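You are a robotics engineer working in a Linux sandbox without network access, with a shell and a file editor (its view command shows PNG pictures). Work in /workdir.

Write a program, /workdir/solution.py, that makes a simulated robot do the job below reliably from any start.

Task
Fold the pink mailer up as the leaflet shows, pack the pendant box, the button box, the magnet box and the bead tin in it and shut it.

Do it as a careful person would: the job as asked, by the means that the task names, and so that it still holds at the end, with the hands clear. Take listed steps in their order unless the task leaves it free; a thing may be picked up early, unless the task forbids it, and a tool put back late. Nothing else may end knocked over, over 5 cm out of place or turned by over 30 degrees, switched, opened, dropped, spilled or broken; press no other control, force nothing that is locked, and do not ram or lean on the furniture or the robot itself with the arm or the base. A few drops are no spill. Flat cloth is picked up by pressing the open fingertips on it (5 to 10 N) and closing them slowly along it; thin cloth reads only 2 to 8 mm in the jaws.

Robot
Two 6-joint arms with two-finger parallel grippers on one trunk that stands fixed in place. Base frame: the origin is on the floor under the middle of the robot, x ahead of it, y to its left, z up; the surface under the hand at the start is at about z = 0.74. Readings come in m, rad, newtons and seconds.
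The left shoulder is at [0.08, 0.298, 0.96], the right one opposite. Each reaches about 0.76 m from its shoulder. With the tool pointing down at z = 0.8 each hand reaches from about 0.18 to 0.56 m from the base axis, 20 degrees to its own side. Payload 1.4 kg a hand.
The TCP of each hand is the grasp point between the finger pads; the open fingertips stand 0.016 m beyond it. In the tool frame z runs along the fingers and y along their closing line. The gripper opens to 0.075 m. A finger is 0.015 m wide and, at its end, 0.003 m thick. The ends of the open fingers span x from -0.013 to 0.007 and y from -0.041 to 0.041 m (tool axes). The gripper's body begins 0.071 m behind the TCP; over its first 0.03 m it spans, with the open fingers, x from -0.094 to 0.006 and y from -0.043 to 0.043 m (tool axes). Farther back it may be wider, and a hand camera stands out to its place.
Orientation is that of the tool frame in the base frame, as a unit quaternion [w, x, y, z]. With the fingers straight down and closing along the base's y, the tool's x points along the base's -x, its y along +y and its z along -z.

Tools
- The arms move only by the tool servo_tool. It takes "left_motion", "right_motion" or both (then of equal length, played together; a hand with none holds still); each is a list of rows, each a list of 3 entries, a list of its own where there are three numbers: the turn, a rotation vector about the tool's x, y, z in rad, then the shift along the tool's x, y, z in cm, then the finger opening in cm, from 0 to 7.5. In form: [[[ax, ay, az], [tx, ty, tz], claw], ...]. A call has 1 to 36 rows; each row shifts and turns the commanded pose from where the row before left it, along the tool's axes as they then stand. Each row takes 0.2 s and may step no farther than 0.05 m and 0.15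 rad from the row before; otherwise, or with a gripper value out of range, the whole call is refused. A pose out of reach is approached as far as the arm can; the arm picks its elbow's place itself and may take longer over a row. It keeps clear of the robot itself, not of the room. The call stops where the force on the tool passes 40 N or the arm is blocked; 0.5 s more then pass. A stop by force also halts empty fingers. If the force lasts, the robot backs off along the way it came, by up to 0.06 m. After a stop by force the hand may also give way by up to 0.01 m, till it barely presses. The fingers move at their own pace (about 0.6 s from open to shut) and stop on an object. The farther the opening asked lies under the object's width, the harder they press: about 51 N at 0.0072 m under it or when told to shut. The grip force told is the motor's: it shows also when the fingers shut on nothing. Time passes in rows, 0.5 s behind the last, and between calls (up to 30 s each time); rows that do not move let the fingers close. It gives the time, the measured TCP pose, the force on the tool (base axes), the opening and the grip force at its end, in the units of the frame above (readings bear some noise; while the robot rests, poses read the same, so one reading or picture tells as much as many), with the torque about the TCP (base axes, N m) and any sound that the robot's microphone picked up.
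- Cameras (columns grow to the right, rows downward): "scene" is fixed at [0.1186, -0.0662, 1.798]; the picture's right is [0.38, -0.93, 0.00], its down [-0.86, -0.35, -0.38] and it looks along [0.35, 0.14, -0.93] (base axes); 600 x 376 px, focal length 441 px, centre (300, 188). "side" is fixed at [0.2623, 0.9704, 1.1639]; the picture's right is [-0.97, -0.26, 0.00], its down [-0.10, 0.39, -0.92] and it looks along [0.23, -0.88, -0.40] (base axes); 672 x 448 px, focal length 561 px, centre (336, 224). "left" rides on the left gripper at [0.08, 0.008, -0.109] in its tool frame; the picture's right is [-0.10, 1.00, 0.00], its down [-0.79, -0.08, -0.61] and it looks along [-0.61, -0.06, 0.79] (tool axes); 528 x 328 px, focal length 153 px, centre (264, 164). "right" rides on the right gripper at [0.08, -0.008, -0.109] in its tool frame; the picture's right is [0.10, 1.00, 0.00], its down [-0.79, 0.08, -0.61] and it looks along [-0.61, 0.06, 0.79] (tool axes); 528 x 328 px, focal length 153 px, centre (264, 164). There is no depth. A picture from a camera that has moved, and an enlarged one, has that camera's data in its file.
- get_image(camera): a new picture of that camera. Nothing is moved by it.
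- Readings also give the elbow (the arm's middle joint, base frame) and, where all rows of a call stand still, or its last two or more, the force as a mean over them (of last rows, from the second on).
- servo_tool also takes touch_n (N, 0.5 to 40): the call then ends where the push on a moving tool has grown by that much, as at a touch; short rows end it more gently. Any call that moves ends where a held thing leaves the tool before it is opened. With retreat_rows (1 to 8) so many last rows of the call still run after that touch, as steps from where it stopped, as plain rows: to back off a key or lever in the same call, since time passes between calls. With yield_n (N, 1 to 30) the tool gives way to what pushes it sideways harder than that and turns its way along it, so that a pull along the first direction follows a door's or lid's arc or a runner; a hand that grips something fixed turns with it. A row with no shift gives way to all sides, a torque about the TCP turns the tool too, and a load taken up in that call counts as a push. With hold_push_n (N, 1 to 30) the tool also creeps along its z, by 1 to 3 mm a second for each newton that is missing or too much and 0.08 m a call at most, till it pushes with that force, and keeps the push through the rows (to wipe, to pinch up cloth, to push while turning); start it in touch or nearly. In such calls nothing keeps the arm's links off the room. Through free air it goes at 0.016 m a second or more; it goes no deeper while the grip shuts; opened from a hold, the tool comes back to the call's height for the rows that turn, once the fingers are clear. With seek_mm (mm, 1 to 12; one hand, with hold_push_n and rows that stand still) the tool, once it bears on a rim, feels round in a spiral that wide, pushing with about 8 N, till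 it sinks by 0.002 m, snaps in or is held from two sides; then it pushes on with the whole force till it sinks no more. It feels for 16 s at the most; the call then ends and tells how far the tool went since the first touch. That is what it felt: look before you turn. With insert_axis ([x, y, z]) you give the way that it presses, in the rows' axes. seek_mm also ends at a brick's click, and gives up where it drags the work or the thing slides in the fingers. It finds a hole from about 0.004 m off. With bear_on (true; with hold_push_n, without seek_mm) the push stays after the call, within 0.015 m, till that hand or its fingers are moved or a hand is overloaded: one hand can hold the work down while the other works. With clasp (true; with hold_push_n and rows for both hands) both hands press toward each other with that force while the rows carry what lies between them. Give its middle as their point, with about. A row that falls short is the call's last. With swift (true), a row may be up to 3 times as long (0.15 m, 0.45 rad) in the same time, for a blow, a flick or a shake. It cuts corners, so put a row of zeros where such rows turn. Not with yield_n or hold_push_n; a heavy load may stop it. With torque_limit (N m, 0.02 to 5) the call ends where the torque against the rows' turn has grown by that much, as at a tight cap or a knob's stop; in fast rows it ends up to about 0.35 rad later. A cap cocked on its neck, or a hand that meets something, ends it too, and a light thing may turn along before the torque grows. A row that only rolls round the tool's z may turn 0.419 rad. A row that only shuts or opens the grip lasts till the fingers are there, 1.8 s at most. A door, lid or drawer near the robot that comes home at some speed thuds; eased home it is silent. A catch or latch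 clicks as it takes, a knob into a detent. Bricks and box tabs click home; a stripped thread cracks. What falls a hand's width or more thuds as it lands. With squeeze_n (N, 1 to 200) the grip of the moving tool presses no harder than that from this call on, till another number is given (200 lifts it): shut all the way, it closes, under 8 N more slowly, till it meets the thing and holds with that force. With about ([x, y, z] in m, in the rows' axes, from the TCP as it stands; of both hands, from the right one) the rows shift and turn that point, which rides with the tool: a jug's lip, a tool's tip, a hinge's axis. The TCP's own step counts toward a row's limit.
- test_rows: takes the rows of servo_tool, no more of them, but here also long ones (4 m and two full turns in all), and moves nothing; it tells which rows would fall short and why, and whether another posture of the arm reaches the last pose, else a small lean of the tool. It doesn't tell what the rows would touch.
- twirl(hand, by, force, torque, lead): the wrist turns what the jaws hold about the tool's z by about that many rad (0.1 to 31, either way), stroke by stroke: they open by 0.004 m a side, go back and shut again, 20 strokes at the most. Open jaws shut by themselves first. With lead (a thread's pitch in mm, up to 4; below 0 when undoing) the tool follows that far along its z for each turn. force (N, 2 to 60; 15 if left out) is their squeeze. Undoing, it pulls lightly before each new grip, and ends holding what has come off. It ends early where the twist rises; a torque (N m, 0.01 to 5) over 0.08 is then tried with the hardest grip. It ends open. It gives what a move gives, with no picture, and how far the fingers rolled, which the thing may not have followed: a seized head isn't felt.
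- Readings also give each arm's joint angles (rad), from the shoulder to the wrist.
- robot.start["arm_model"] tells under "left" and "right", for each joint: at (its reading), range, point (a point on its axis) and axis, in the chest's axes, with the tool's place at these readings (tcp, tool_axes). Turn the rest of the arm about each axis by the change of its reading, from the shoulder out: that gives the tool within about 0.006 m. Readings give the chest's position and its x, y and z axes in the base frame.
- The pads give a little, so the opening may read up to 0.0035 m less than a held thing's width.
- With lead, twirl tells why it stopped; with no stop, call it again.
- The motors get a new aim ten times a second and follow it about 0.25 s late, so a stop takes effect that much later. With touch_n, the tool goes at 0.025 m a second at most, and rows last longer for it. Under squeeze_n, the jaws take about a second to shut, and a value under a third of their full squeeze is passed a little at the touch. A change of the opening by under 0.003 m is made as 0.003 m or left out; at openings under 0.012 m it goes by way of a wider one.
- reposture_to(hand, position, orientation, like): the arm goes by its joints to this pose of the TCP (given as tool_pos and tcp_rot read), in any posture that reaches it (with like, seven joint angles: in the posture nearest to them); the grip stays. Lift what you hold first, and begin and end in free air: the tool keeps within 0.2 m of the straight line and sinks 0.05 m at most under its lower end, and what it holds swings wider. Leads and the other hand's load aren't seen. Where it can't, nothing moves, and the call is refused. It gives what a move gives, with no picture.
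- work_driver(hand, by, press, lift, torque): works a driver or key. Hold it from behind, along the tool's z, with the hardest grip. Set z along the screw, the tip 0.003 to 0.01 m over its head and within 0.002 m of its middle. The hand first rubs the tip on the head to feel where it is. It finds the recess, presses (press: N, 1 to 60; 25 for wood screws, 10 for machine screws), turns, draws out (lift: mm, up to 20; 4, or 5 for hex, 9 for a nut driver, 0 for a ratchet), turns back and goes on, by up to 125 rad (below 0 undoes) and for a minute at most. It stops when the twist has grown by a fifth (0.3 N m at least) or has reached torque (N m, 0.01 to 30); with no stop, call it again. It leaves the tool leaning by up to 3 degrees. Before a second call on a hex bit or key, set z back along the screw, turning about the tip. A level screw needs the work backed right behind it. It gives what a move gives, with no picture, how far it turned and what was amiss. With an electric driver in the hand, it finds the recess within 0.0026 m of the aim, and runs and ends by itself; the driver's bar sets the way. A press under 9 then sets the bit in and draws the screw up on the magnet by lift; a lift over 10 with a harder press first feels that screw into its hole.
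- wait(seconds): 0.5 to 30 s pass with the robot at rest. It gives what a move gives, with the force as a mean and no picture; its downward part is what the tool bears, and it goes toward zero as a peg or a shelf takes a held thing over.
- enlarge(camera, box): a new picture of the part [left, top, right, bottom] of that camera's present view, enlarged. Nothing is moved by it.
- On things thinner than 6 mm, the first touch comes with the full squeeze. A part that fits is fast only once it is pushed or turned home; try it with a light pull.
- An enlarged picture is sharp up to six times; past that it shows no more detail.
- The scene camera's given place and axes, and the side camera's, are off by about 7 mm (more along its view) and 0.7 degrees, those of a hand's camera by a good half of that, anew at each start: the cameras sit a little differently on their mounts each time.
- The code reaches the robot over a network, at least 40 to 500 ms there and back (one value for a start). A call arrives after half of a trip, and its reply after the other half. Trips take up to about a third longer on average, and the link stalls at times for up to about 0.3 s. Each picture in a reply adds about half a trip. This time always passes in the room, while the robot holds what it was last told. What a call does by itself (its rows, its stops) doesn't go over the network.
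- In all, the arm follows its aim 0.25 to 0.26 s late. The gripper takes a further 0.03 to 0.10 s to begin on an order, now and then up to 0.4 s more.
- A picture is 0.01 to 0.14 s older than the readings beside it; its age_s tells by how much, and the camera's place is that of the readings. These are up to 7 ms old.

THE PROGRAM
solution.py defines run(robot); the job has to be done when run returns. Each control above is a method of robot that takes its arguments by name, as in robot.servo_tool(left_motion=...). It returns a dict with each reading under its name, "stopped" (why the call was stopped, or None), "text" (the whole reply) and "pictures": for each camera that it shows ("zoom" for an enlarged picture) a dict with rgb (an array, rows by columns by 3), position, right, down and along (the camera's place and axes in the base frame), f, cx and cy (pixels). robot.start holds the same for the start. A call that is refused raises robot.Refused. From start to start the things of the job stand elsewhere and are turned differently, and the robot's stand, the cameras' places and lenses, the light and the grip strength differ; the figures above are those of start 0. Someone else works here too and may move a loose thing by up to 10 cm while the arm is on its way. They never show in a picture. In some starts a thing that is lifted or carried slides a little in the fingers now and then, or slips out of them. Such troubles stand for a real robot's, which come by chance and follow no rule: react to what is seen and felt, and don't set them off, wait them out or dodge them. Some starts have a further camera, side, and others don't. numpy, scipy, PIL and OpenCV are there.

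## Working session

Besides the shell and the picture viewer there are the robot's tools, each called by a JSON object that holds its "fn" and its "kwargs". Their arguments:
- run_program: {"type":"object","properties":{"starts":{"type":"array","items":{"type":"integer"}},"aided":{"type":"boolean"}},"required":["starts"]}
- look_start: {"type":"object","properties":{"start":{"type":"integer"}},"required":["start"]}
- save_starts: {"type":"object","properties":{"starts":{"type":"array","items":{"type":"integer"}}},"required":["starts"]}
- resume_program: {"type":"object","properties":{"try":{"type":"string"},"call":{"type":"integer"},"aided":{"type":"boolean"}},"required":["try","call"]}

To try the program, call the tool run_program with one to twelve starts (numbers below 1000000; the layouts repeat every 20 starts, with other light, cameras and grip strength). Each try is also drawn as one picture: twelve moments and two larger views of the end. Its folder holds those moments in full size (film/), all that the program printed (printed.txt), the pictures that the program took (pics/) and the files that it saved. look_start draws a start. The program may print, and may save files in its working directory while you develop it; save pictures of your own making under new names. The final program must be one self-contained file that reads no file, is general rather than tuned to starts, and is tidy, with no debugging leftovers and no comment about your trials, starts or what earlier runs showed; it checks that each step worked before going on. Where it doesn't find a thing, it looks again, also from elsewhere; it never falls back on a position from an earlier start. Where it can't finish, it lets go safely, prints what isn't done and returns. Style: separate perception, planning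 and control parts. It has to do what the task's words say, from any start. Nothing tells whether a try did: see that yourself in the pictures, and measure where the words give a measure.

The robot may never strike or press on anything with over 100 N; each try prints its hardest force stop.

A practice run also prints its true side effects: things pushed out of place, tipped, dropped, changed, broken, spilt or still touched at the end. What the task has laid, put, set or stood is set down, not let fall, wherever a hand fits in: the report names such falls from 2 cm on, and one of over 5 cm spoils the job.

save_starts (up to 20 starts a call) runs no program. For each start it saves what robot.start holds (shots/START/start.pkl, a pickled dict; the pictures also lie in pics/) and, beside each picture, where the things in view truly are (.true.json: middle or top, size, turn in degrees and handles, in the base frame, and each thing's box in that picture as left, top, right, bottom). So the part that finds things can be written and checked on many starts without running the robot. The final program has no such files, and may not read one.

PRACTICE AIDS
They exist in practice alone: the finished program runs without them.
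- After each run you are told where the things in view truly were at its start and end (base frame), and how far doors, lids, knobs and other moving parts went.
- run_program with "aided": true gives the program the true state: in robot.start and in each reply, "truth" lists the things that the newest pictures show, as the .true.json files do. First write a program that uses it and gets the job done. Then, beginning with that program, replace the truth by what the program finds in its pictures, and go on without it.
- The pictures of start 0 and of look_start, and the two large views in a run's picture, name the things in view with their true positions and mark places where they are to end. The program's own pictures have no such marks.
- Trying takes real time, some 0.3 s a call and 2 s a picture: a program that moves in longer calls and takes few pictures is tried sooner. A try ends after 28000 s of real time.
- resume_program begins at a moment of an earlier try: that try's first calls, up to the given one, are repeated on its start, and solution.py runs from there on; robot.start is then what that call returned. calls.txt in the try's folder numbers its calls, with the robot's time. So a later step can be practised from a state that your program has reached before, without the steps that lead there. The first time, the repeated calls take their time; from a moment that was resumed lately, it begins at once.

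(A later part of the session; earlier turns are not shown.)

```bash
cd /workdir; ls -R runs | head -80; cut -c1-1200 runs/002_start0/printed.txt; cat runs/002_start0/calls.txt
```

```text
runs:
002_start0

runs/002_start0:
calls.txt
film
film.png
pics
printed.txt
solution.py

runs/002_start0/film:
00_0s.png
01_0s.png
02_0s.png
03_2s.png
04_2s.png
05_2s.png
06_2s.png
07_2s.png
08_2s.png
09_3s.png
10_3s.png
11_3s.png

runs/002_start0/pics:
000_left.json
000_left.png
000_right.json
000_right.png
000_scene.json
000_scene.png
000_side.json
000_side.png
001_zoom.json
001_zoom.png
002_zoom.json
002_zoom.png
003_zoom.json
003_zoom.png
005_scene.json
005_scene.png
006_zoom.json
006_zoom.png
007_zoom.json
007_zoom.png
008_zoom.json
008_zoom.png
009_zoom.json
009_zoom.png
010_zoom.json
010_zoom.png
011_zoom.json
011_zoom.png
012_zoom.json
012_zoom.png
013_zoom.json
013_zoom.png
014_zoom.json
014_zoom.png
015_zoom.json
015_zoom.png
016_zoom.json
016_zoom.png
017_zoom.json
017_zoom.png
/workdir/runs/002_start0 ['Refused', 'start']
dict_keys(['stopped', 'text', 'time', 'left_tool_pos', 'left_tcp_rot', 'left_contact_force', 'left_moment', 'left_grip_width', 'left_grip_force', 'left_joint angles', 'left_elbow', 'right_tool_pos', 'right_tcp_rot', 'right_contact_force', 'right_moment', 'right_grip_width', 'right_grip_force', 'right_joint angles', 'right_elbow', 'chest position', 'chest axes', 'truth', 'pictures', 'arm_model'])
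[{"name": "pink mailer", "centre": [0.404, 0.18, 0.741], "size": [0.166, 0.103, 0.003], "yaw": -75.0, "tilt": 0, "foot_top_z": [0.74, 0.743]}, {"name": "pendant box", "centre": [0.603, 0.42, 0.748], "size": [0.064, 0.046, 0.016], "yaw": 7.0, "tilt": 0, "foot_top_z": [0.74, 0.755]}, {"name": "pink mailer inside", "top": [0.408, 0.181, 0.743], "size": [0.122, 0.076], "yaw": -75.0}, {"name": "button box", "centre": [0.437, 0.498, 0.748], "size": [0.058, 0.044, 0.016], "yaw": -37.0, "tilt": 0, "foot_top_z": [0.74, 0.755]}, {"name": "magnet box", "centre": [0.436, -0.228, 0.748], "size": [0.05, 0.05, 0.016], "yaw": -112.0, "tilt": 0, "foot_top_z": [0.74, 0.755]}, {"name": "bead tin", "centre": [0.577, -0.066, 0.748], "size": [0.048, 0.048, 0.016], "yaw": 3.0, "tilt": 0, "foot_top_z": [0.74, 0.756]}, {"name": "pink mailer left front ear", "centre": [0.291, 0.256, 0.741], "handles": [[0.29, 0.273, 0.741]], "moves": "turns", "axis": [0.96, 0.27, 0.0], "pivot": [0.295, 0.233, 0.741], "now": -0.0, "shut_open": [90.0, 0.0]}, {"name": "pink mailer left outer wall", "centre": [0.371, 0.298, 0.741], "moves": "turns", "axis": [0.96, 0.27, 0.0], "pivot": [0.382, 0.26, 0.741], "now": -0.0, "shut_op
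dict_keys(['stopped', 'text', '1.72 times; it has an f, cx and cy of its own', 'truth', 'pictures']) 1.72 times; it has an f, cx and cy of its own
{'position': array([0.2623, 0.9704, 1.1639]), 'right': array([-0.9665, -0.2568,  0.    ]), 'down': array([-0.1035,  0.3896, -0.9152]), 'along': array([ 0.235 , -0.8845, -0.4031]), 'f': 966.6, 'cx': 579.0, 'cy': 265.4, 'age_s': 0.12, 'rgb': (448, 672, 3)}
1.4796807765960693 time: 2.1
left_tool_pos: [0.2591, 0.5097, 1.0112]
left_tcp_rot: [0.0, 0.0, 1.0, 0.004]
left_contact_force: [-1.7, -1.4, -1.3]
left_moment: [0.05, -0.01, 0.03]
left_grip_width: 0.075
left_grip_force: 0.0
left_joint angles: [-0.709, 0.188, 0.0, 1.494, 1.454, 1.576, -0.709]
left_elbow: [0.1129, 0.345, 1.2189]
right_tool_pos: [0.303, -0.3851, 0.9495]
right_tcp_rot: [-0.001, 0.002, 1.0, -0.003]
right_contact_force: [0.6, -0.9, 1.0]
right_moment: [0.04, 0.0, 0.02]
right_grip_width: 0.075
right_grip_force: 0.2
right_joint angles: [-0.284, 0.112, 0.0, 1.829, 1.203, 1.578, -0.281]
right_elbow: [0.107, -0.314, 1.222]
left joints allow a turn about the tool's z of: [1.222, -2.967]
chest position: [-0.0003, -0.0001, 0.9598]
chest axes: [[1.0, 0.0, 0.0], [0.0, 1.0, 0.0], [0.0, 0.0, 1.0]] dict_keys(['stopped', 'text', 'time', 'left_tool_pos', 'left_tcp_rot', 'left_contact_force', 'left_moment', 'left_grip_width', 'left_grip_force', 'left_joint angles', 'left_elbow', 'right_tool_pos', 'right_tcp_rot', 'right_contact_force', 'right_moment', 'right_grip_width', 'right_grip_force', 'right_joint angles', 'right_elbow', "left joints allow a turn about the tool's z of", 'chest position', 'chest axes', 'truth', 'pictures']) []
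[{"name": "pink mailer", "centre": [0.404, 0.18, 0.741], "size": [0.166, 0.103, 0.003], "yaw": -75.0, "tilt": 0, "foot_top_z": [0.74, 0.743]}, {"name": "pendant box", "centre": [0.603, 0.42, 0.748], "size": [0.064, 0.046, 0.016], "yaw": 7.0, "tilt": 0, "foot_top_z": [0.74, 0.755]}, {"name": "pink mailer inside", "top": [0.408, 0.181, 0.743], "size": [0.122, 0.076], "yaw": -75.0}, {"name": "button box", "centre": [0.437, 0.498, 0.748], "size": [0.058, 0.044, 0.016], "yaw": -37.0, "tilt": 0, "foot_top_z": [0.74, 0.755]}, {"name": "magnet box", "centre": [0.436, -0.228, 0.748], "size": [0.05, 0.05, 0.016], "yaw": -112.0, "tilt": 0, "foot_top_z": [0.74, 0.755]}, {"name": "bead tin", "centre": [0.577, -0.066, 0.748], "size": [0.048, 0.048, 0.016], "yaw": 3.0, "tilt": 0, "foot_top_z": [0.74, 0.756]}, {"name": "pink mailer left inner wall", "centre": [0.349, 0.377, 0.741], "handles": [[0.341, 0.407, 0.741]], "moves": "turns", "axis": [0.96, 0.27, 0.0], "pivot": [0.359, 0.341, 0.741], "now": 0.0, "shut_open": [90.0, 0.0]}, {"name": "pink mailer left wall top", "centre": [0.36, 0.338, 0.741], "moves": "turns", "axis": [0.96, 0.27, 0.0], "pivot": [0.361, 0.335, 0.741], "now": 0.0, "shut_open
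taken [{"name": "pink mailer", "centre": [0.404, 0.18, 0.741], "size": [0.166, 0.103, 0.003], "yaw": -75.0, "tilt": 0, "foot_top_z": [0.74, 0.743]}, {"name": "pendant box", "centre": [0.603, 0.42, 0.748], "size": [0.064, 0.046, 0.016], "yaw": 7.0, "tilt": 0, "foot_top_z": [0.74, 0.755]}, {"name": "pink mailer inside", "top": [0.408, 0.181, 0.743], "size": [0.122, 0.076], "yaw": -75.0}, {"name": "button box", "centre": [0.437, 0.498, 0.748], "size": [0.058, 0.044, 0.016], "yaw": -37.0, "tilt": 0, "foot_top_z": [0.74, 0.755]}, {"name": "magnet box", "centre": [0.436, -0.228, 0.748], "size": [0.05, 0.05, 0.016], "yaw": -112.0, "tilt": 0, "foot_top_z": [0.74, 0.755]}, {"name": "bead tin", "centre": [0.577, -0.066, 0.748], "size": [0.048, 0.048, 0.016], "yaw": 3.0, "tilt": 0, "foot_top_z": [0.74, 0.756]}, {"name": "pink mailer left inner wall", "centre": [0.349, 0.377, 0.741], "handles": [[0.341, 0.407, 0.741]], "moves": "turns", "axis": [0.96, 0.27, 0.0], "pivot": [0.359, 0.341, 0.741], "now": 0.0, "shut_open": [90.0, 0.0]}, {"name": "pink mailer left wall top", "centre": [0.36, 0.338, 0.741], "moves": "turns", "axis": [0.96, 0.27, 0.0], "pivot": [0.361, 0.335, 0.741], "now": 0.0, "shu
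1 0.1 s enlarge
2 0.2 s enlarge
3 0.3 s enlarge
4 2.1 s servo_tool
5 2.1 s get_image
6 2.2 s enlarge
7 2.3 s enlarge
8 2.4 s enlarge
9 2.5 s enlarge
10 2.6 s enlarge
11 2.7 s enlarge
12 2.8 s enlarge
13 2.9 s enlarge
14 3.0 s enlarge
15 3.1 s enlarge
16 3.2 s enlarge
17 3.3 s enlarge
```

View /workdir/runs/002_start0/film.png

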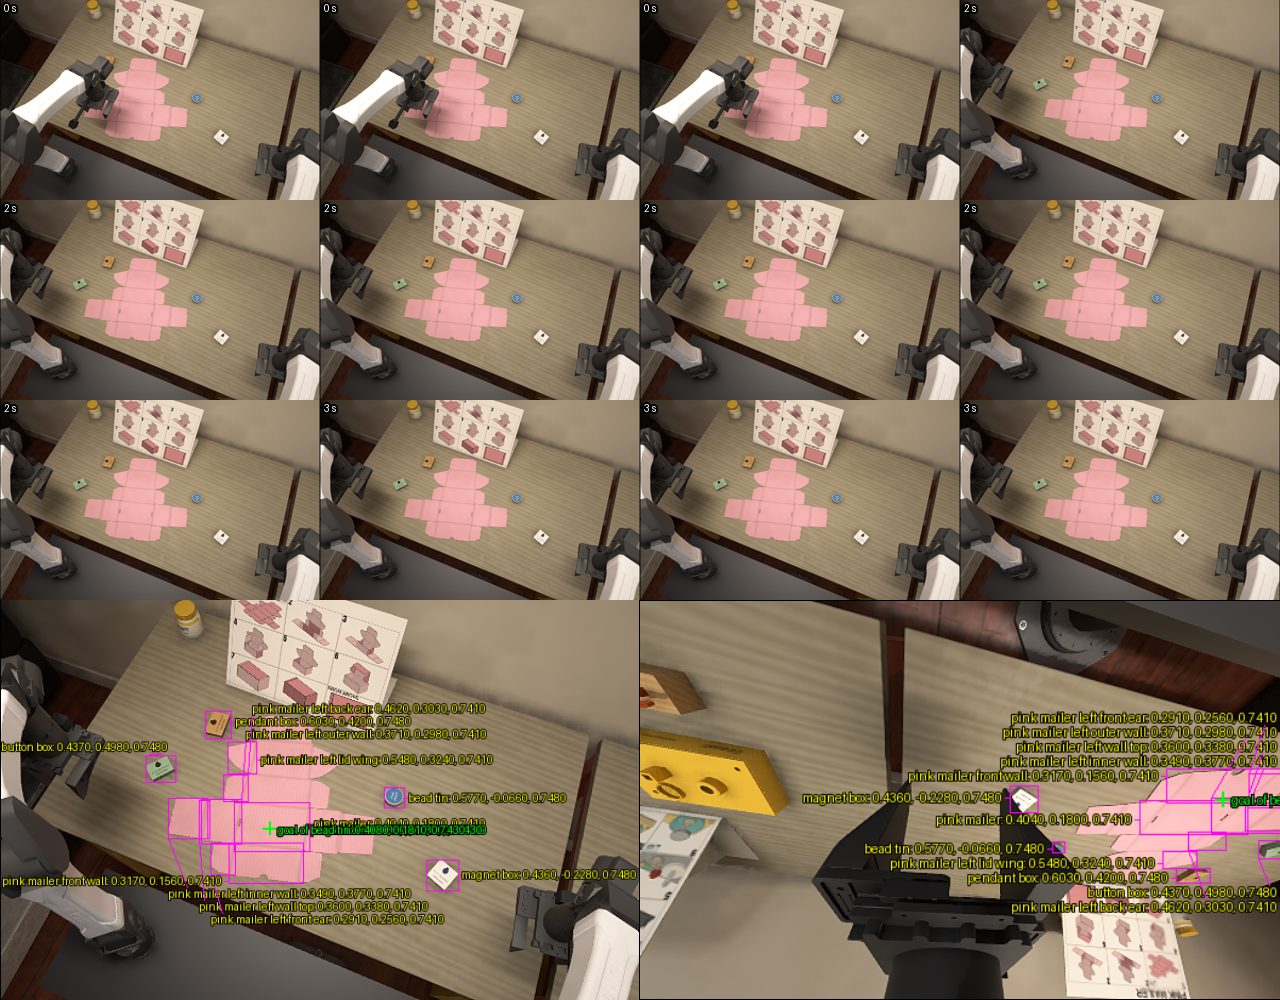

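```bash
cd /workdir; mkdir -p dev; cat > dev/mont.py <<'EOF'
#!/usr/bin/env python3
"""mont.py out cols scale files..."""
import sys
from PIL import Image, ImageDraw
import os
def mont(out, cols, scale, files):
    ims=[Image.open(f).convert('RGB') for f in files]
    ims=[i.resize((int(i.width*scale),int(i.height*scale)),Image.LANCZOS) for i in ims]
    w=max(i.width for i in ims); h=max(i.height for i in ims)
    rows=(len(ims)+cols-1)//cols
    W=Image.new('RGB',(w*cols,h*rows))
    for k,i in enumerate(ims):
        d=ImageDraw.Draw(i); t=os.path.basename(files[k])[:-4]
        d.rectangle([0,0,7*len(t)+4,12],fill=(0,0,0)); d.text((2,0),t,fill=(255,255,0))
        W.paste(i,((k%cols)*w,(k//cols)*h))
    W.save(out)
if __name__=='__main__':
    mont(sys.argv[1],int(sys.argv[2]),float(sys.argv[3]),sys.argv[4:])
EOF
P=runs/002_start0/pics; python3 dev/mont.py pics/m.png 3 1 $P/00[123]_zoom.png $P/01[3-7]_zoom.png;  python3 dev/mont.py pics/m2.png 3 1 $P/00[6-9]_zoom.png $P/01[0-2]_zoom.png
```

```text
(no output)
```

View /workdir/pics/m.png

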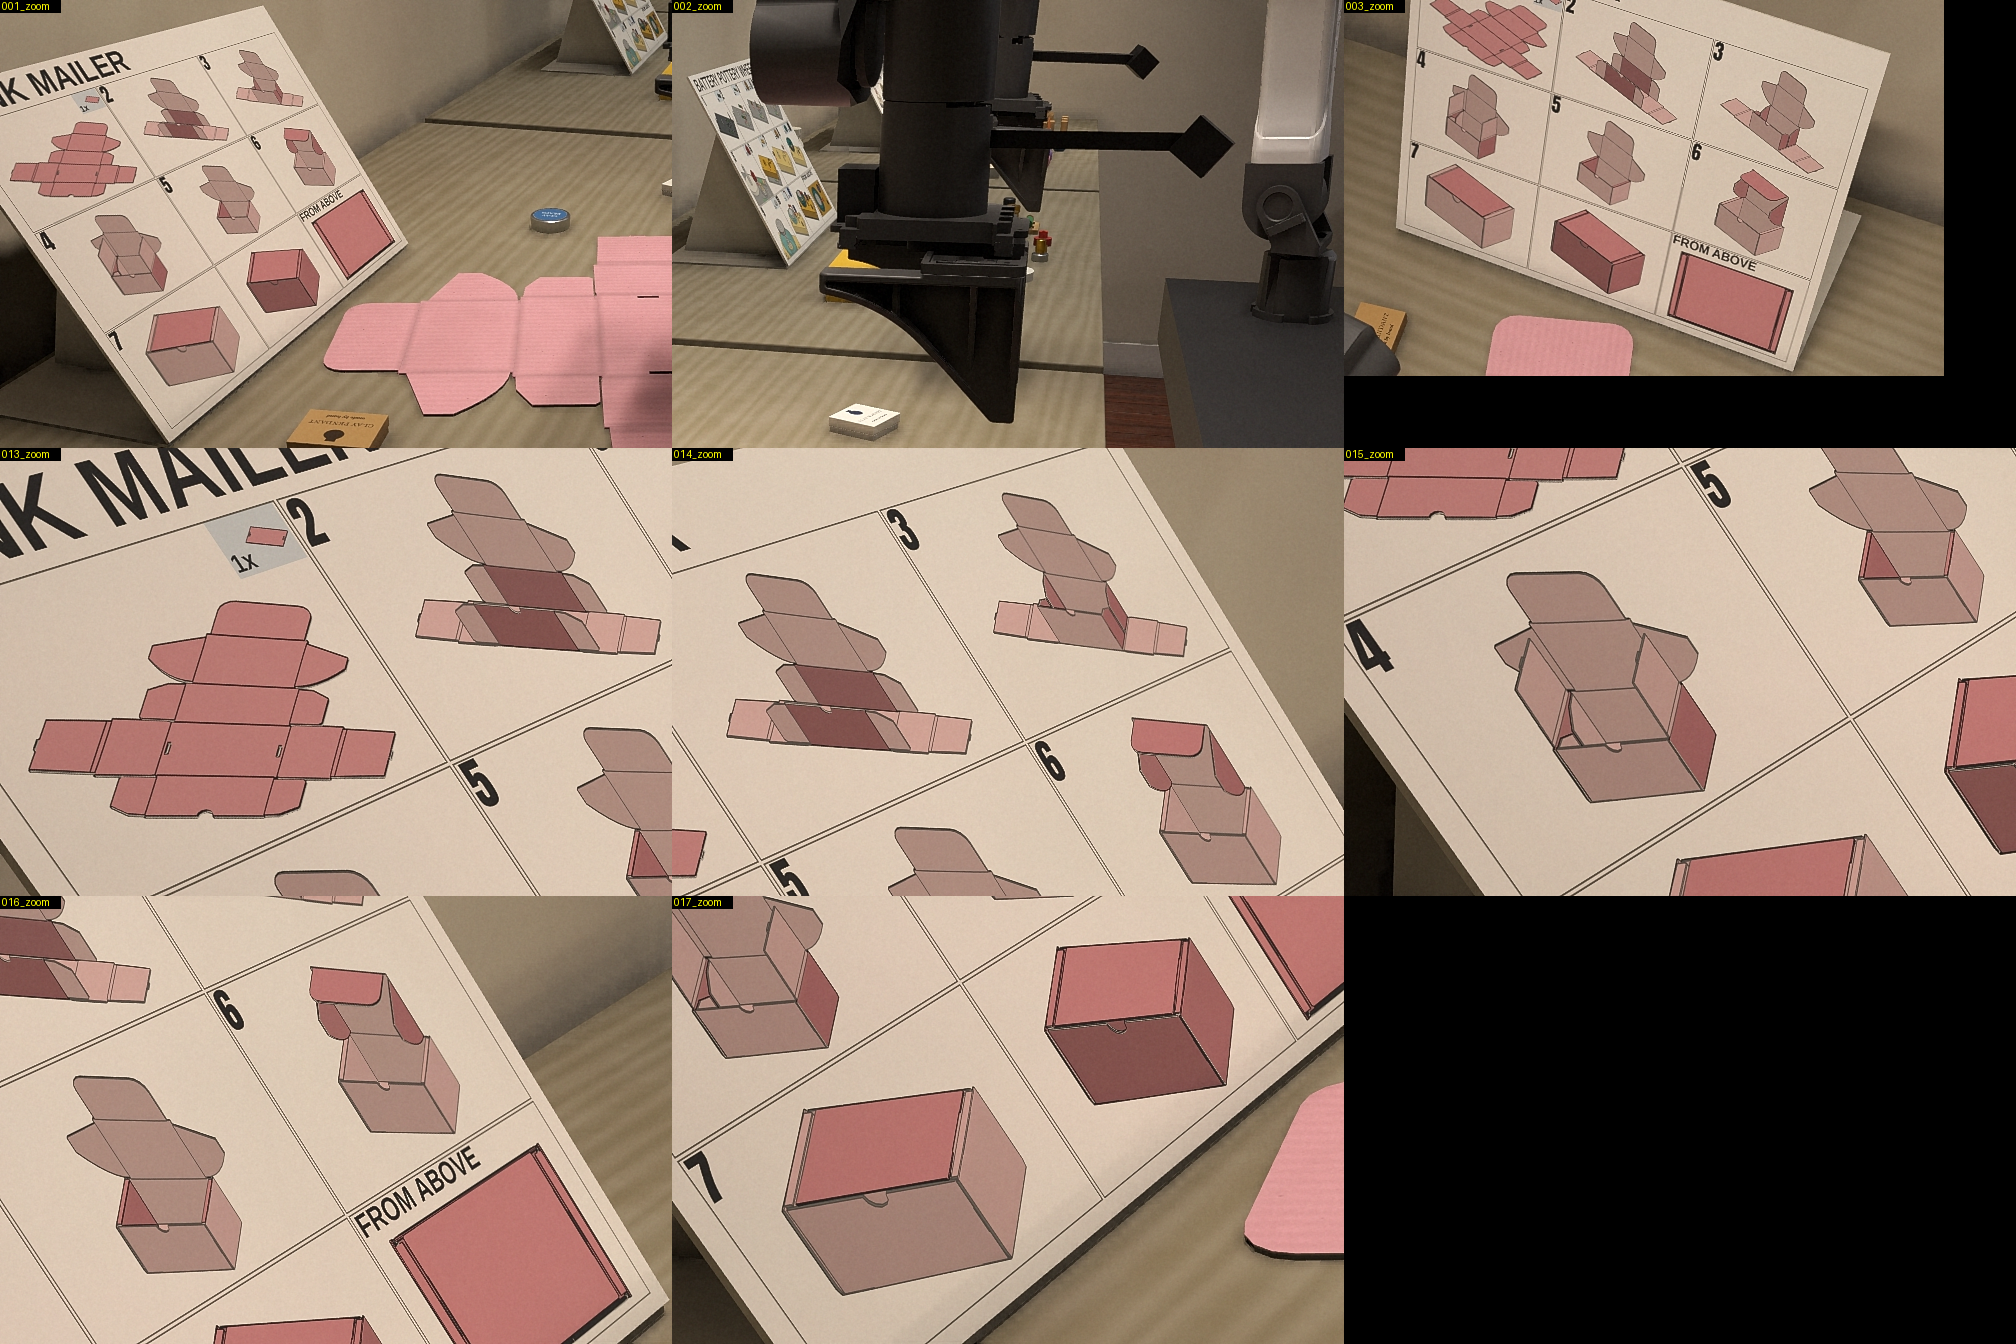

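View /workdir/pics/m2.png

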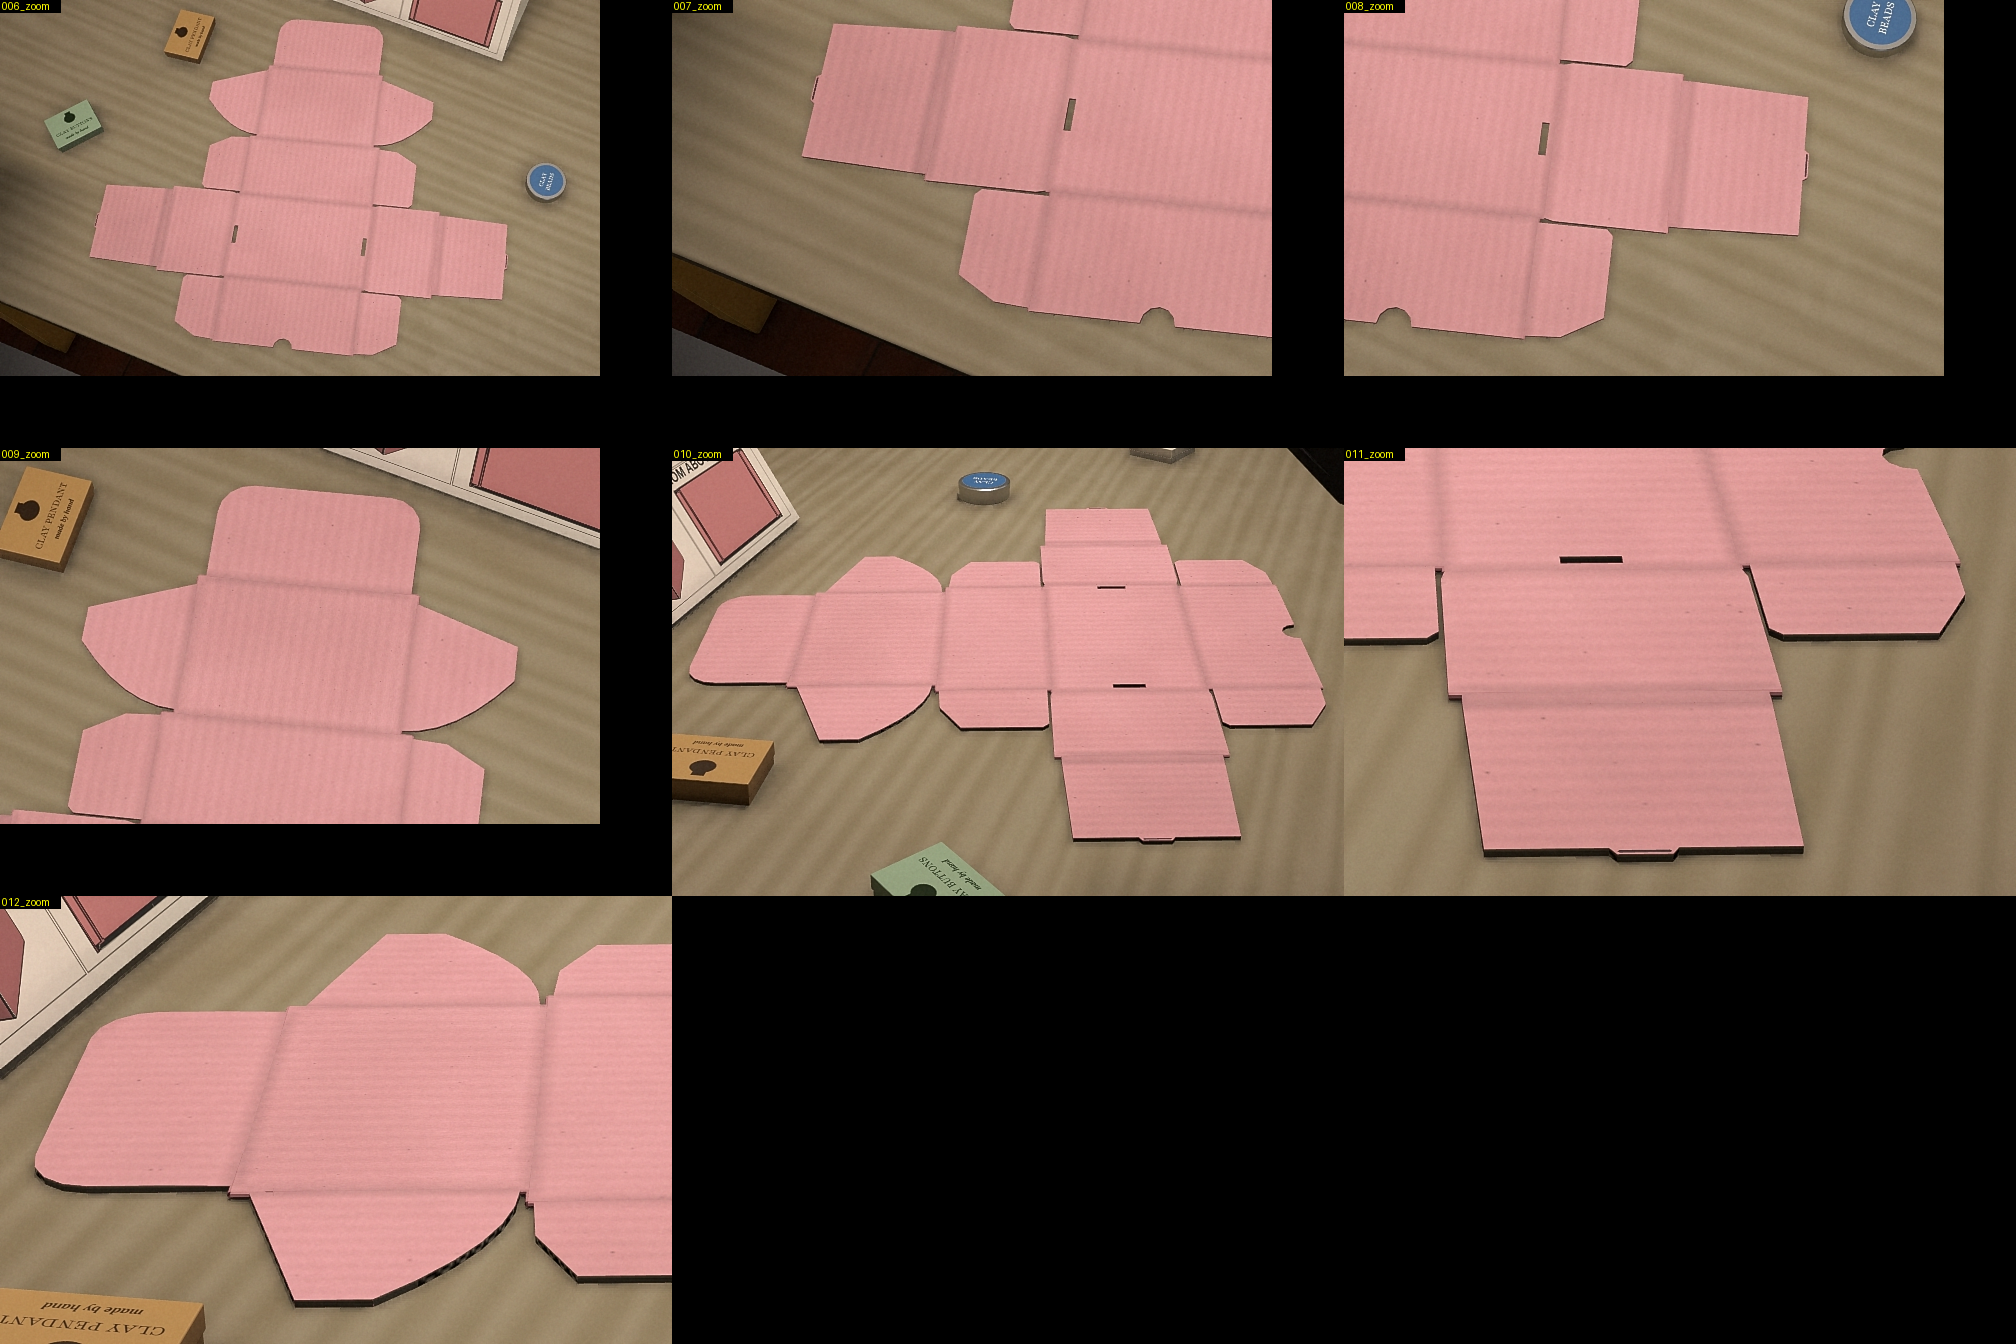

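```bash
cd /workdir; cat > dev/geom.py <<'EOF'
import json,glob,numpy as np, collections
acc=collections.defaultdict(lambda: collections.defaultdict(list))
for s in range(20):
    th={}
    for f in glob.glob(f'shots/{s}/pics/*.true.json'):
        for t in json.load(open(f))['things']: th[t['name']]=t
    m=th['pink mailer']; c=np.array(m['centre'])
    # refine yaw using far parts
    a=np.radians(m['yaw']); R=np.array([[np.cos(a),-np.sin(a),0],[np.sin(a),np.cos(a),0],[0,0,1]])
    for n,t in th.items():
        if n.startswith('pink mailer '):
            for k in('centre','pivot','top'):
                if k in t: acc[n][k].append(R.T@(np.array(t[k])-c))
            if 'handles' in t: acc[n]['h'].append(R.T@(np.array(t['handles'][0])-c))
            if 'axis' in t: acc[n]['axis'].append(R.T@(np.array(t['axis']))/1000)
            if 'shut_open' in t: acc[n]['so'].append(np.array(t['shut_open'])/1000)
for n in sorted(acc):
    print(n[12:].ljust(18), {k:(list(map(float,np.round(np.mean(v,0)*1000,1))),len(v)) for k,v in acc[n].items()})
EOF
python3 dev/geom.py
```

```text
back wall          {'centre': ([0.2, 90.2, 0.0], 10), 'pivot': ([-0.0, 51.4, 0.0], 10), 'axis': ([1.0, -0.0, 0.0], 10), 'so': ([90.0, 0.0], 10)}
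front wall         {'centre': ([-0.3, -89.7, 0.0], 16), 'pivot': ([0.0, -51.7, 0.0], 16), 'axis': ([-1.0, 0.0, 0.0], 16), 'so': ([90.0, 0.0], 16)}
inside             {'top': ([-0.1, 3.9, 2.0], 20)}
left back ear      {'centre': ([-103.1, 88.4, 0.0], 11), 'pivot': ([-80.0, 90.5, 0.0], 11), 'h': ([-119.6, 84.6, 0.0], 11), 'axis': ([-0.0, 1.0, 0.0], 11), 'so': ([90.0, 0.0], 11)}
left front ear     {'centre': ([-102.9, -88.7, 0.0], 16), 'pivot': ([-79.8, -91.0, 0.0], 16), 'h': ([-119.3, -85.0, 0.0], 16), 'axis': ([-0.0, 1.0, 0.0], 16), 'so': ([90.0, 0.0], 16)}
left inner wall    {'centre': ([-204.8, -0.5, 0.0], 16), 'pivot': ([-167.1, -0.4, 0.0], 16), 'h': ([-235.3, -0.5, 0.0], 16), 'axis': ([-0.0, 1.0, 0.0], 16), 'so': ([90.0, 0.0], 16)}
left lid wing      {'centre': ([-100.2, 177.2, 0.0], 7), 'pivot': ([-71.9, 176.8, 0.0], 7), 'h': ([-131.9, 189.9, 0.0], 7), 'axis': ([0.0, 1.0, 0.0], 7), 'so': ([90.0, 0.0], 7)}
left outer wall    {'centre': ([-122.1, -0.3, 0.0], 16), 'pivot': ([-83.4, -0.2, 0.0], 16), 'axis': ([-0.0, 1.0, 0.0], 16), 'so': ([90.0, 0.0], 16)}
left wall top      {'centre': ([-163.9, -0.3, 0.0], 16), 'pivot': ([-160.5, -0.3, 0.0], 16), 'axis': ([-0.0, 1.0, 0.0], 16), 'so': ([90.0, 0.0], 16)}
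lid                {'centre': ([0.7, 178.7, 0.0], 3), 'pivot': ([0.5, 128.9, 0.0], 3), 'axis': ([1.0, -0.0, 0.0], 3), 'so': ([90.0, 0.0], 3)}
right back ear     {'centre': ([102.5, 88.5, 0.0], 12), 'pivot': ([79.6, 90.6, 0.0], 12), 'h': ([119.2, 84.7, 0.0], 12), 'axis': ([-0.0, -1.0, 0.0], 12), 'so': ([90.0, 0.0], 12)}
right front ear    {'centre': ([102.8, -88.6, 0.0], 18), 'pivot': ([79.7, -90.8, 0.0], 18), 'h': ([119.4, -84.8, 0.0], 18), 'axis': ([0.0, -1.0, 0.0], 18), 'so': ([90.0, 0.0], 18)}
right inner wall   {'centre': ([204.6, 0.2, 0.0], 15), 'pivot': ([167.1, 0.0, 0.0], 15), 'h': ([235.1, 0.2, 0.0], 15), 'axis': ([0.0, -1.0, 0.0], 15), 'so': ([90.0, 0.0], 15)}
right lid wing     {'centre': ([100.4, 176.6, 0.0], 4), 'pivot': ([72.1, 176.5, 0.0], 4), 'h': ([132.1, 181.2, 0.0], 4), 'axis': ([-0.0, -1.0, 0.0], 4), 'so': ([90.0, 0.0], 4)}
right outer wall   {'centre': ([121.9, -0.1, 0.0], 18), 'pivot': ([83.1, -0.1, 0.0], 18), 'axis': ([0.0, -1.0, 0.0], 18), 'so': ([90.0, 0.0], 18)}
right wall top     {'centre': ([163.7, 0.1, 0.0], 16), 'pivot': ([160.2, -0.0, 0.0], 16), 'axis': ([0.0, -1.0, 0.0], 16), 'so': ([90.0, 0.0], 16)}
tuck flap          {'centre': ([0.2, 263.1, 0.0], 2), 'pivot': ([0.2, 228.0, 0.0], 2), 'h': ([-0.3, 290.1, 0.0], 2), 'axis': ([1.0, -0.0, 0.0], 2), 'so': ([90.0, 0.0], 2)}
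```

```bash
cd /workdir; cat > dev/rect0.py <<'EOF'
import json,numpy as np,cv2
from PIL import Image
P='runs/002_start0/pics/'
def load(n):
    j=json.load(open(P+n+'.json')); j={k:np.array(v) if isinstance(v,list) else v for k,v in j.items()}
    j['rgb']=np.array(Image.open(P+n+'.png').convert('RGB')); return j
a=np.radians(-74.6); R=np.array([[np.cos(a),-np.sin(a),0],[np.sin(a),np.cos(a),0],[0,0,1]]); c=np.array([.404,.18,.7427])
S=3.0
xs=np.arange(-280,280,1/S); ys=np.arange(330,-160,-1/S)
X,Y=np.meshgrid(xs,ys); W=(np.stack([X,Y,0*X],-1)/1000)@R.T+c
out=np.zeros(X.shape+(3,),np.uint8)
for n in ['006_zoom','007_zoom','008_zoom','009_zoom']:
    p=load(n); d=W-p['position']; z=d@p['along']
    u=p['cx']+p['f']*(d@p['right'])/z-.5; v=p['cy']+p['f']*(d@p['down'])/z-.5
    im=cv2.remap(p['rgb'],u.astype('f4'),v.astype('f4'),cv2.INTER_CUBIC)
    ok=(u>1)&(v>1)&(u<p['rgb'].shape[1]-2)&(v<p['rgb'].shape[0]-2)
    out[ok]=im[ok]
np.save('dev/rect0.npy',out)
o=out.copy()
for x in range(-280,280,20):
    i=int((x+280)*S); cv2.line(o,(i,0),(i,12),(0,0,255)); cv2.putText(o,str(x),(i-10,24),0,.35,(0,0,255))
for y in range(-160,330,20):
    i=int((330-y)*S); cv2.line(o,(0,i),(12,i),(0,0,255)); cv2.putText(o,str(y),(14,i+4),0,.35,(0,0,255))
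Image.fromarray(o).save('pics/m.png')
f=out.astype(float); m=((f[...,0]-f[...,1])/(f.sum(-1)+1)>0.07)&(f[...,2]>f[...,1]*0.9)
m=cv2.morphologyEx(m.astype('u1'),cv2.MORPH_OPEN,np.ones((3,3)))
cs,h=cv2.findContours(m,cv2.RETR_LIST,cv2.CHAIN_APPROX_NONE)
for cc in sorted(cs,key=lambda c:-len(c))[:6]:
    ap=cv2.approxPolyDP(cc,2.0,True)[:,0]
    print([(round(float(xs[a]),1),round(float(ys[b]),1)) for a,b in ap])
EOF
python3 dev/rect0.py
```

```text
[(56.7, 311.0), (47.7, 313.0), (-36.7, 311.3), (-39.0, 312.0), (-51.3, 310.0), (-59.3, 304.7), (-63.7, 298.0), (-65.3, 289.7), (-64.7, 241.0), (-69.7, 239.3), (-70.0, 233.7), (-137.0, 208.0), (-136.7, 183.7), (-123.7, 169.3), (-113.3, 160.0), (-95.0, 148.3), (-79.3, 143.0), (-71.7, 142.7), (-69.3, 141.7), (-69.7, 140.0), (-76.0, 139.7), (-77.7, 137.0), (-99.0, 135.3), (-123.3, 120.7), (-123.0, 68.7), (-119.0, 64.7), (-77.3, 65.3), (-76.3, 63.0), (-78.7, 62.0), (-85.3, 63.7), (-155.7, 62.3), (-156.7, 58.7), (-160.3, 57.7), (-169.0, 58.0), (-236.7, 54.3), (-236.7, 19.3), (-239.7, 16.7), (-240.0, 13.3), (-239.7, 8.3), (-238.3, 9.3), (-238.3, 7.7), (-239.7, 7.3), (-239.7, 1.0), (-236.7, -1.7), (-235.7, -37.3), (-158.7, -39.3), (-155.7, -40.0), (-155.0, -43.7), (-84.3, -43.3), (-79.0, -41.7), (-76.7, -42.3), (-75.3, -43.7), (-76.0, -45.0), (-117.7, -45.0), (-122.0, -49.3), (-121.3, -100.7), (-97.0, -115.0), (-75.7, -116.3), (-74.3, -118.7), (-6.0, -118.0), (-4.0, -112.7), (-0.3, -108.7), (6.0, -106.7), (10.7, -108.0), (15.3, -112.7), (16.3, -117.3), (17.3, -117.7), (86.0, -117.0), (87.7, -115.0), (108.0, -113.3), (132.7, -98.3), (132.7, -59.3), (131.7, -46.0), (128.3, -42.7), (87.0, -43.3), (85.7, -42.7), (86.3, -41.0), (88.7, -40.0), (93.3, -41.3), (166.0, -40.7), (166.0, -37.7), (167.3, -36.3), (247.0, -32.3), (247.0, 3.0), (250.0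, 6.0), (250.0, 21.3), (247.0, 24.0), (246.7, 26.3), (247.0, 44.7), (246.0, 59.7), (166.3, 61.7), (164.3, 66.0), (92.3, 65.7), (89.0, 64.0), (85.0, 64.7), (86.3, 67.0), (127.3, 67.3), (131.3, 71.7), (131.0, 123.3), (106.7, 137.7), (86.7, 138.7), (83.0, 141.7), (77.3, 141.7), (76.7, 143.7), (86.7, 145.0), (94.3, 147.3), (106.0, 152.7), (119.0, 161.7), (131.3, 173.0), (143.3, 187.3), (143.0, 211.3), (79.3, 233.3), (76.0, 235.3), (75.7, 240.7), (74.0, 242.0), (70.7, 242.3), (70.0, 243.7), (70.0, 285.0), (68.3, 298.7), (64.0, 305.7)]
[(102.7, 330.0), (102.7, 328.7), (107.7, 328.7), (122.3, 323.7), (125.3, 323.7), (125.7, 322.7), (127.3, 323.0), (138.3, 319.7), (140.3, 318.0), (142.3, 318.3), (156.0, 314.7), (156.7, 313.7), (159.7, 313.7), (160.3, 312.7), (162.0, 313.0), (165.0, 311.7), (165.3, 310.7), (167.0, 311.3), (187.7, 304.7), (189.7, 305.3), (191.3, 304.0), (202.3, 300.7), (204.7, 302.0), (206.7, 317.0), (207.7, 318.3), (207.3, 322.0), (209.3, 330.0), (204.7, 330.0), (204.3, 325.7), (203.0, 325.0), (203.7, 320.3), (202.7, 319.3), (202.7, 315.3), (201.3, 310.3), (200.3, 309.7), (199.3, 313.3), (200.7, 314.3), (200.0, 317.7), (201.3, 319.7), (201.3, 325.7), (202.7, 330.0), (106.3, 330.0), (104.3, 329.0), (104.0, 330.0)]
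[(79.3, 22.7), (83.0, 22.7), (83.7, 21.3), (83.3, 1.0), (79.0, 1.3)]
[(-70.7, 21.3), (-69.7, 18.3), (-69.7, 0.0), (-71.7, -1.0), (-74.3, 0.0), (-74.7, 20.3)]
[(199.3, 308.3), (201.3, 304.3), (200.3, 303.3), (199.0, 303.7)]
[(-238.7, 3.0), (-238.7, 1.3)]
```

View /workdir/pics/m.png

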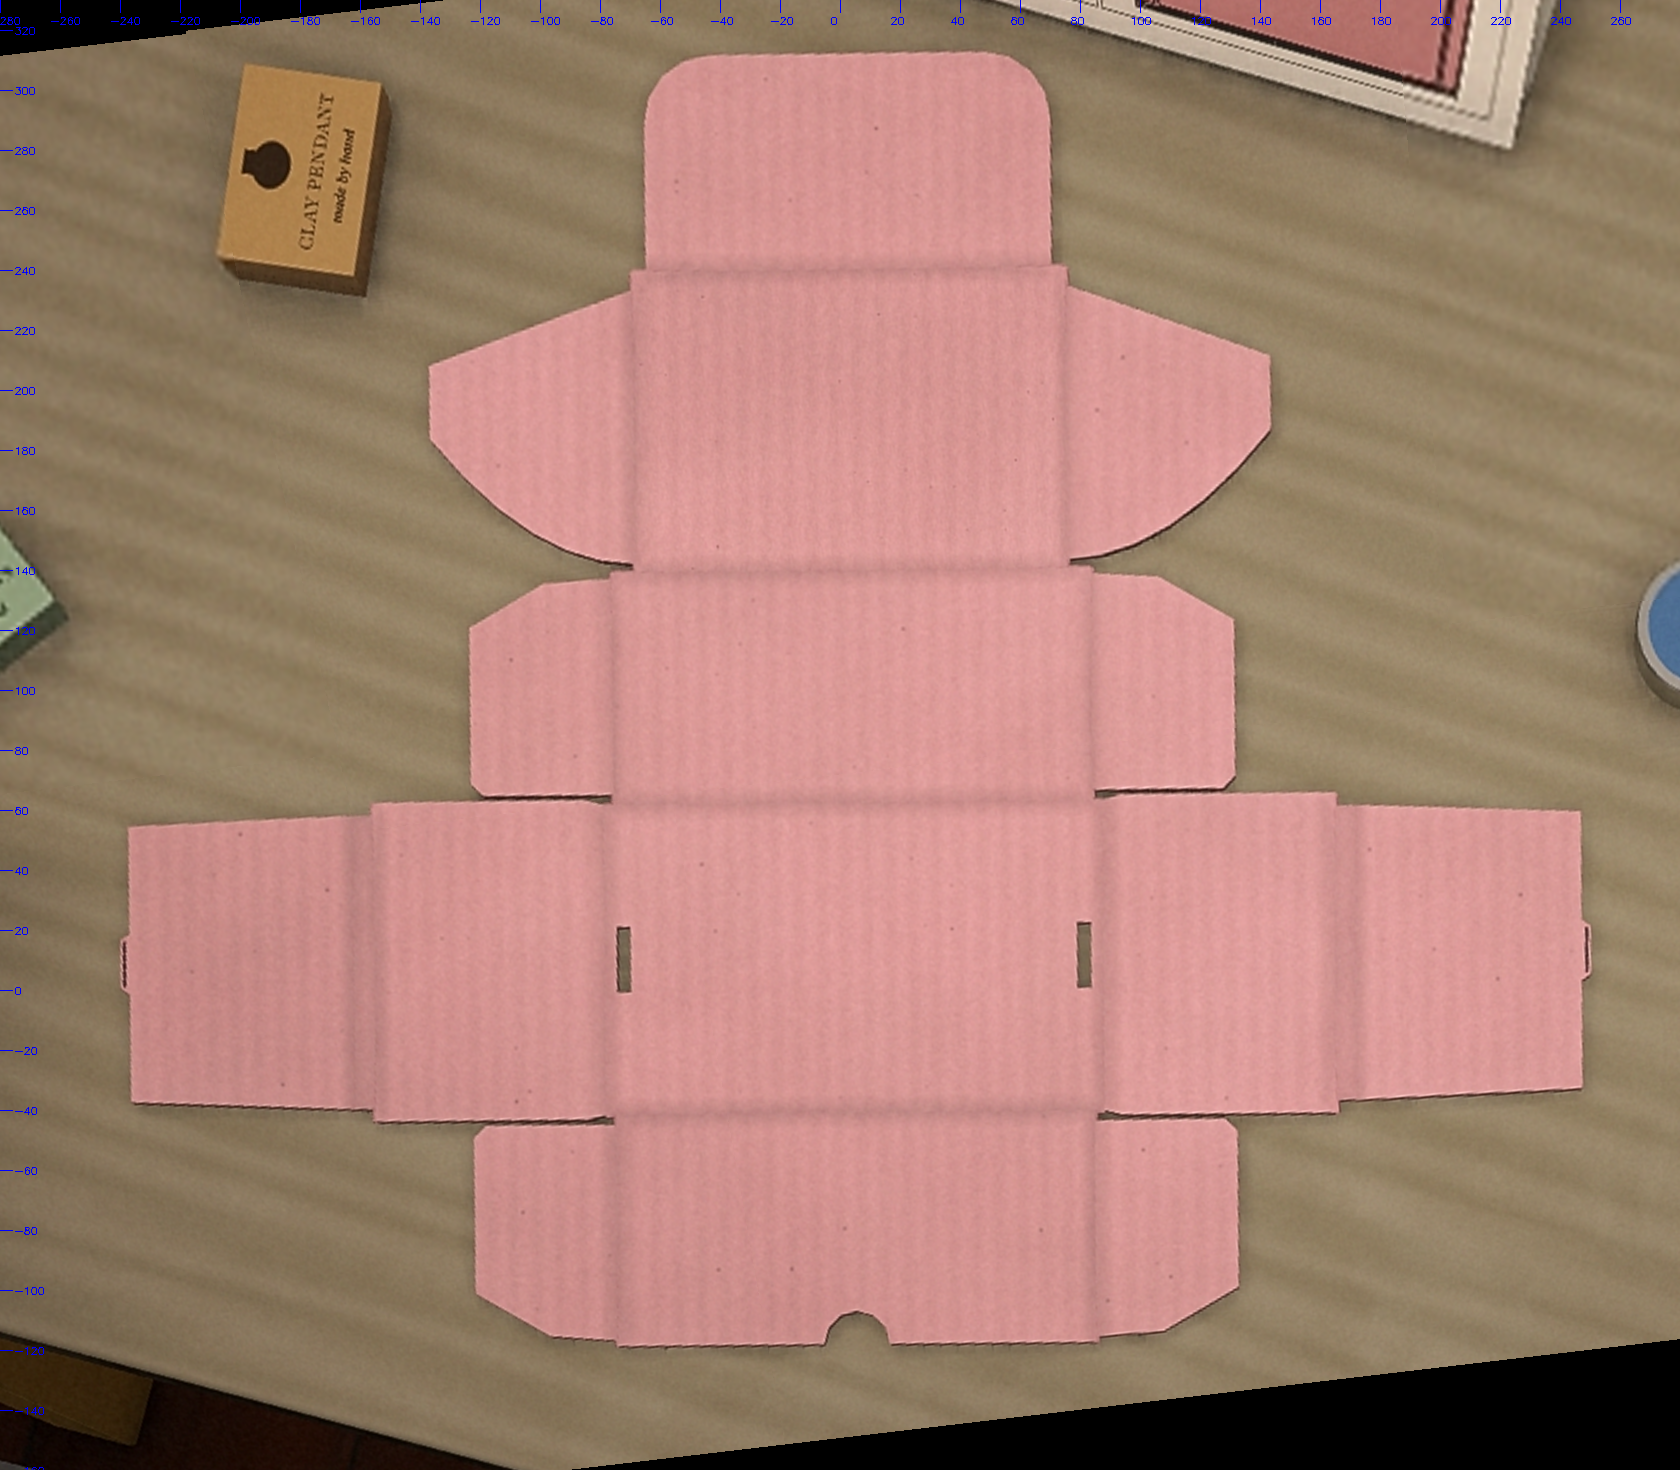

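```bash
cd /workdir
cat > solution.py <<'EOF'
import numpy as np, json, time, os
from scipy.spatial.transform import Rotation as Rot
np.set_printoptions(precision=4,suppress=True,linewidth=200)
def q2R(q): return Rot.from_quat([q[1],q[2],q[3],q[0]]).as_matrix()
def proj(p,X):
    d=np.array(X)-p['position']; z=d@p['along']
    return np.array([p['cx']+p['f']*(d@p['right'])/z, p['cy']+p['f']*(d@p['down'])/z])
def run(robot):
    s=robot.start
    st={'r':s}
    def show(tag,r):
        print(tag, r['time'], r['left_tool_pos'], np.degrees(Rot.from_matrix(q2R(r['left_tcp_rot'])@np.diag([-1,1,-1.])).as_rotvec()).round(2), r['left_contact_force'], r['left_moment'], r['left_grip_width'], r['stopped'])
    def mv(d,n,g=7.5,rot=(0,0,0),**k):
        R=q2R(st['r']['left_tcp_rot'])
        rows=[[[float(a)/n for a in rot],[float(a) for a in R.T@np.array(d)/n],g]]*n
        r=robot.servo_tool(left_motion=rows,**k); st['r']=r; show(str((d,k)),r); return r
    def zoom(c,X,w):
        u=proj(s['pictures'][c],X); robot.enlarge(camera=c,box=[int(u[0]-w*1.5),int(u[1]-w),int(u[0]+w*1.5),int(u[1]+w)])
    show('start',s)
    mv([2,25,-12],8)
    for i in range(2): mv([0,0,0],2)
    for i in range(4): mv([0.1,0,0],1)
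    for i in range(4): mv([0,0,-0.1],1)
    P=np.array(st['r']['left_tool_pos'])
    zoom('side',P+[.02,0,.04],100)
    robot.get_image(camera='left')
    robot.enlarge(camera='left',box=[200,120,330,220])
    mv([0,0,0],4,rot=(0,0,0.5)); 
    mv([0,0,0],8,rot=(0,0,-2.07+0.25));
    zoom('side',P+[0,0,.04],100)
    mv([0,0,0],4,g=0)
    zoom('side',P+[0,0,.04],100)
    zoom('side',P+[0,0,0],40)
    robot.enlarge(camera='left',box=[200,120,330,220])
    mv([0,0,0],8,rot=(0,0,1.57-.25),g=0);
    zoom('side',P+[0,0,0],40)
    mv([0,0,-5],3,g=0)
    r=mv([0,0,-4],8,g=0,touch_n=4)
    print(r['text'])
    zoom('side',P+[0,0,-.07],40)
    for i in range(2): mv([0,0,0],3,g=0)
    for i in range(6): mv([0,0,-.2],2,g=0)
    for i in range(2): mv([0,0,0],3,g=0)
    zoom('side',P+[0,0,-.07],40)
    for i in range(8): mv([0,0,.2],2,g=0)
    r=mv([0,0,0],10,g=0,hold_push_n=10)
    print(r['text'])
    mv([0,0,0],3,g=0)
    r=mv([0,0,0],10,g=0,hold_push_n=10,bear_on=True)
    print(r['text'])
    r=robot.wait(seconds=2); show('wait',r)
    mv([0,0,5],3,g=0)
    rows=[[[0,0,0],[-40,0,0],0]]
    print(robot.test_rows(left_motion=rows))
EOF
```

```text
(no output)
```

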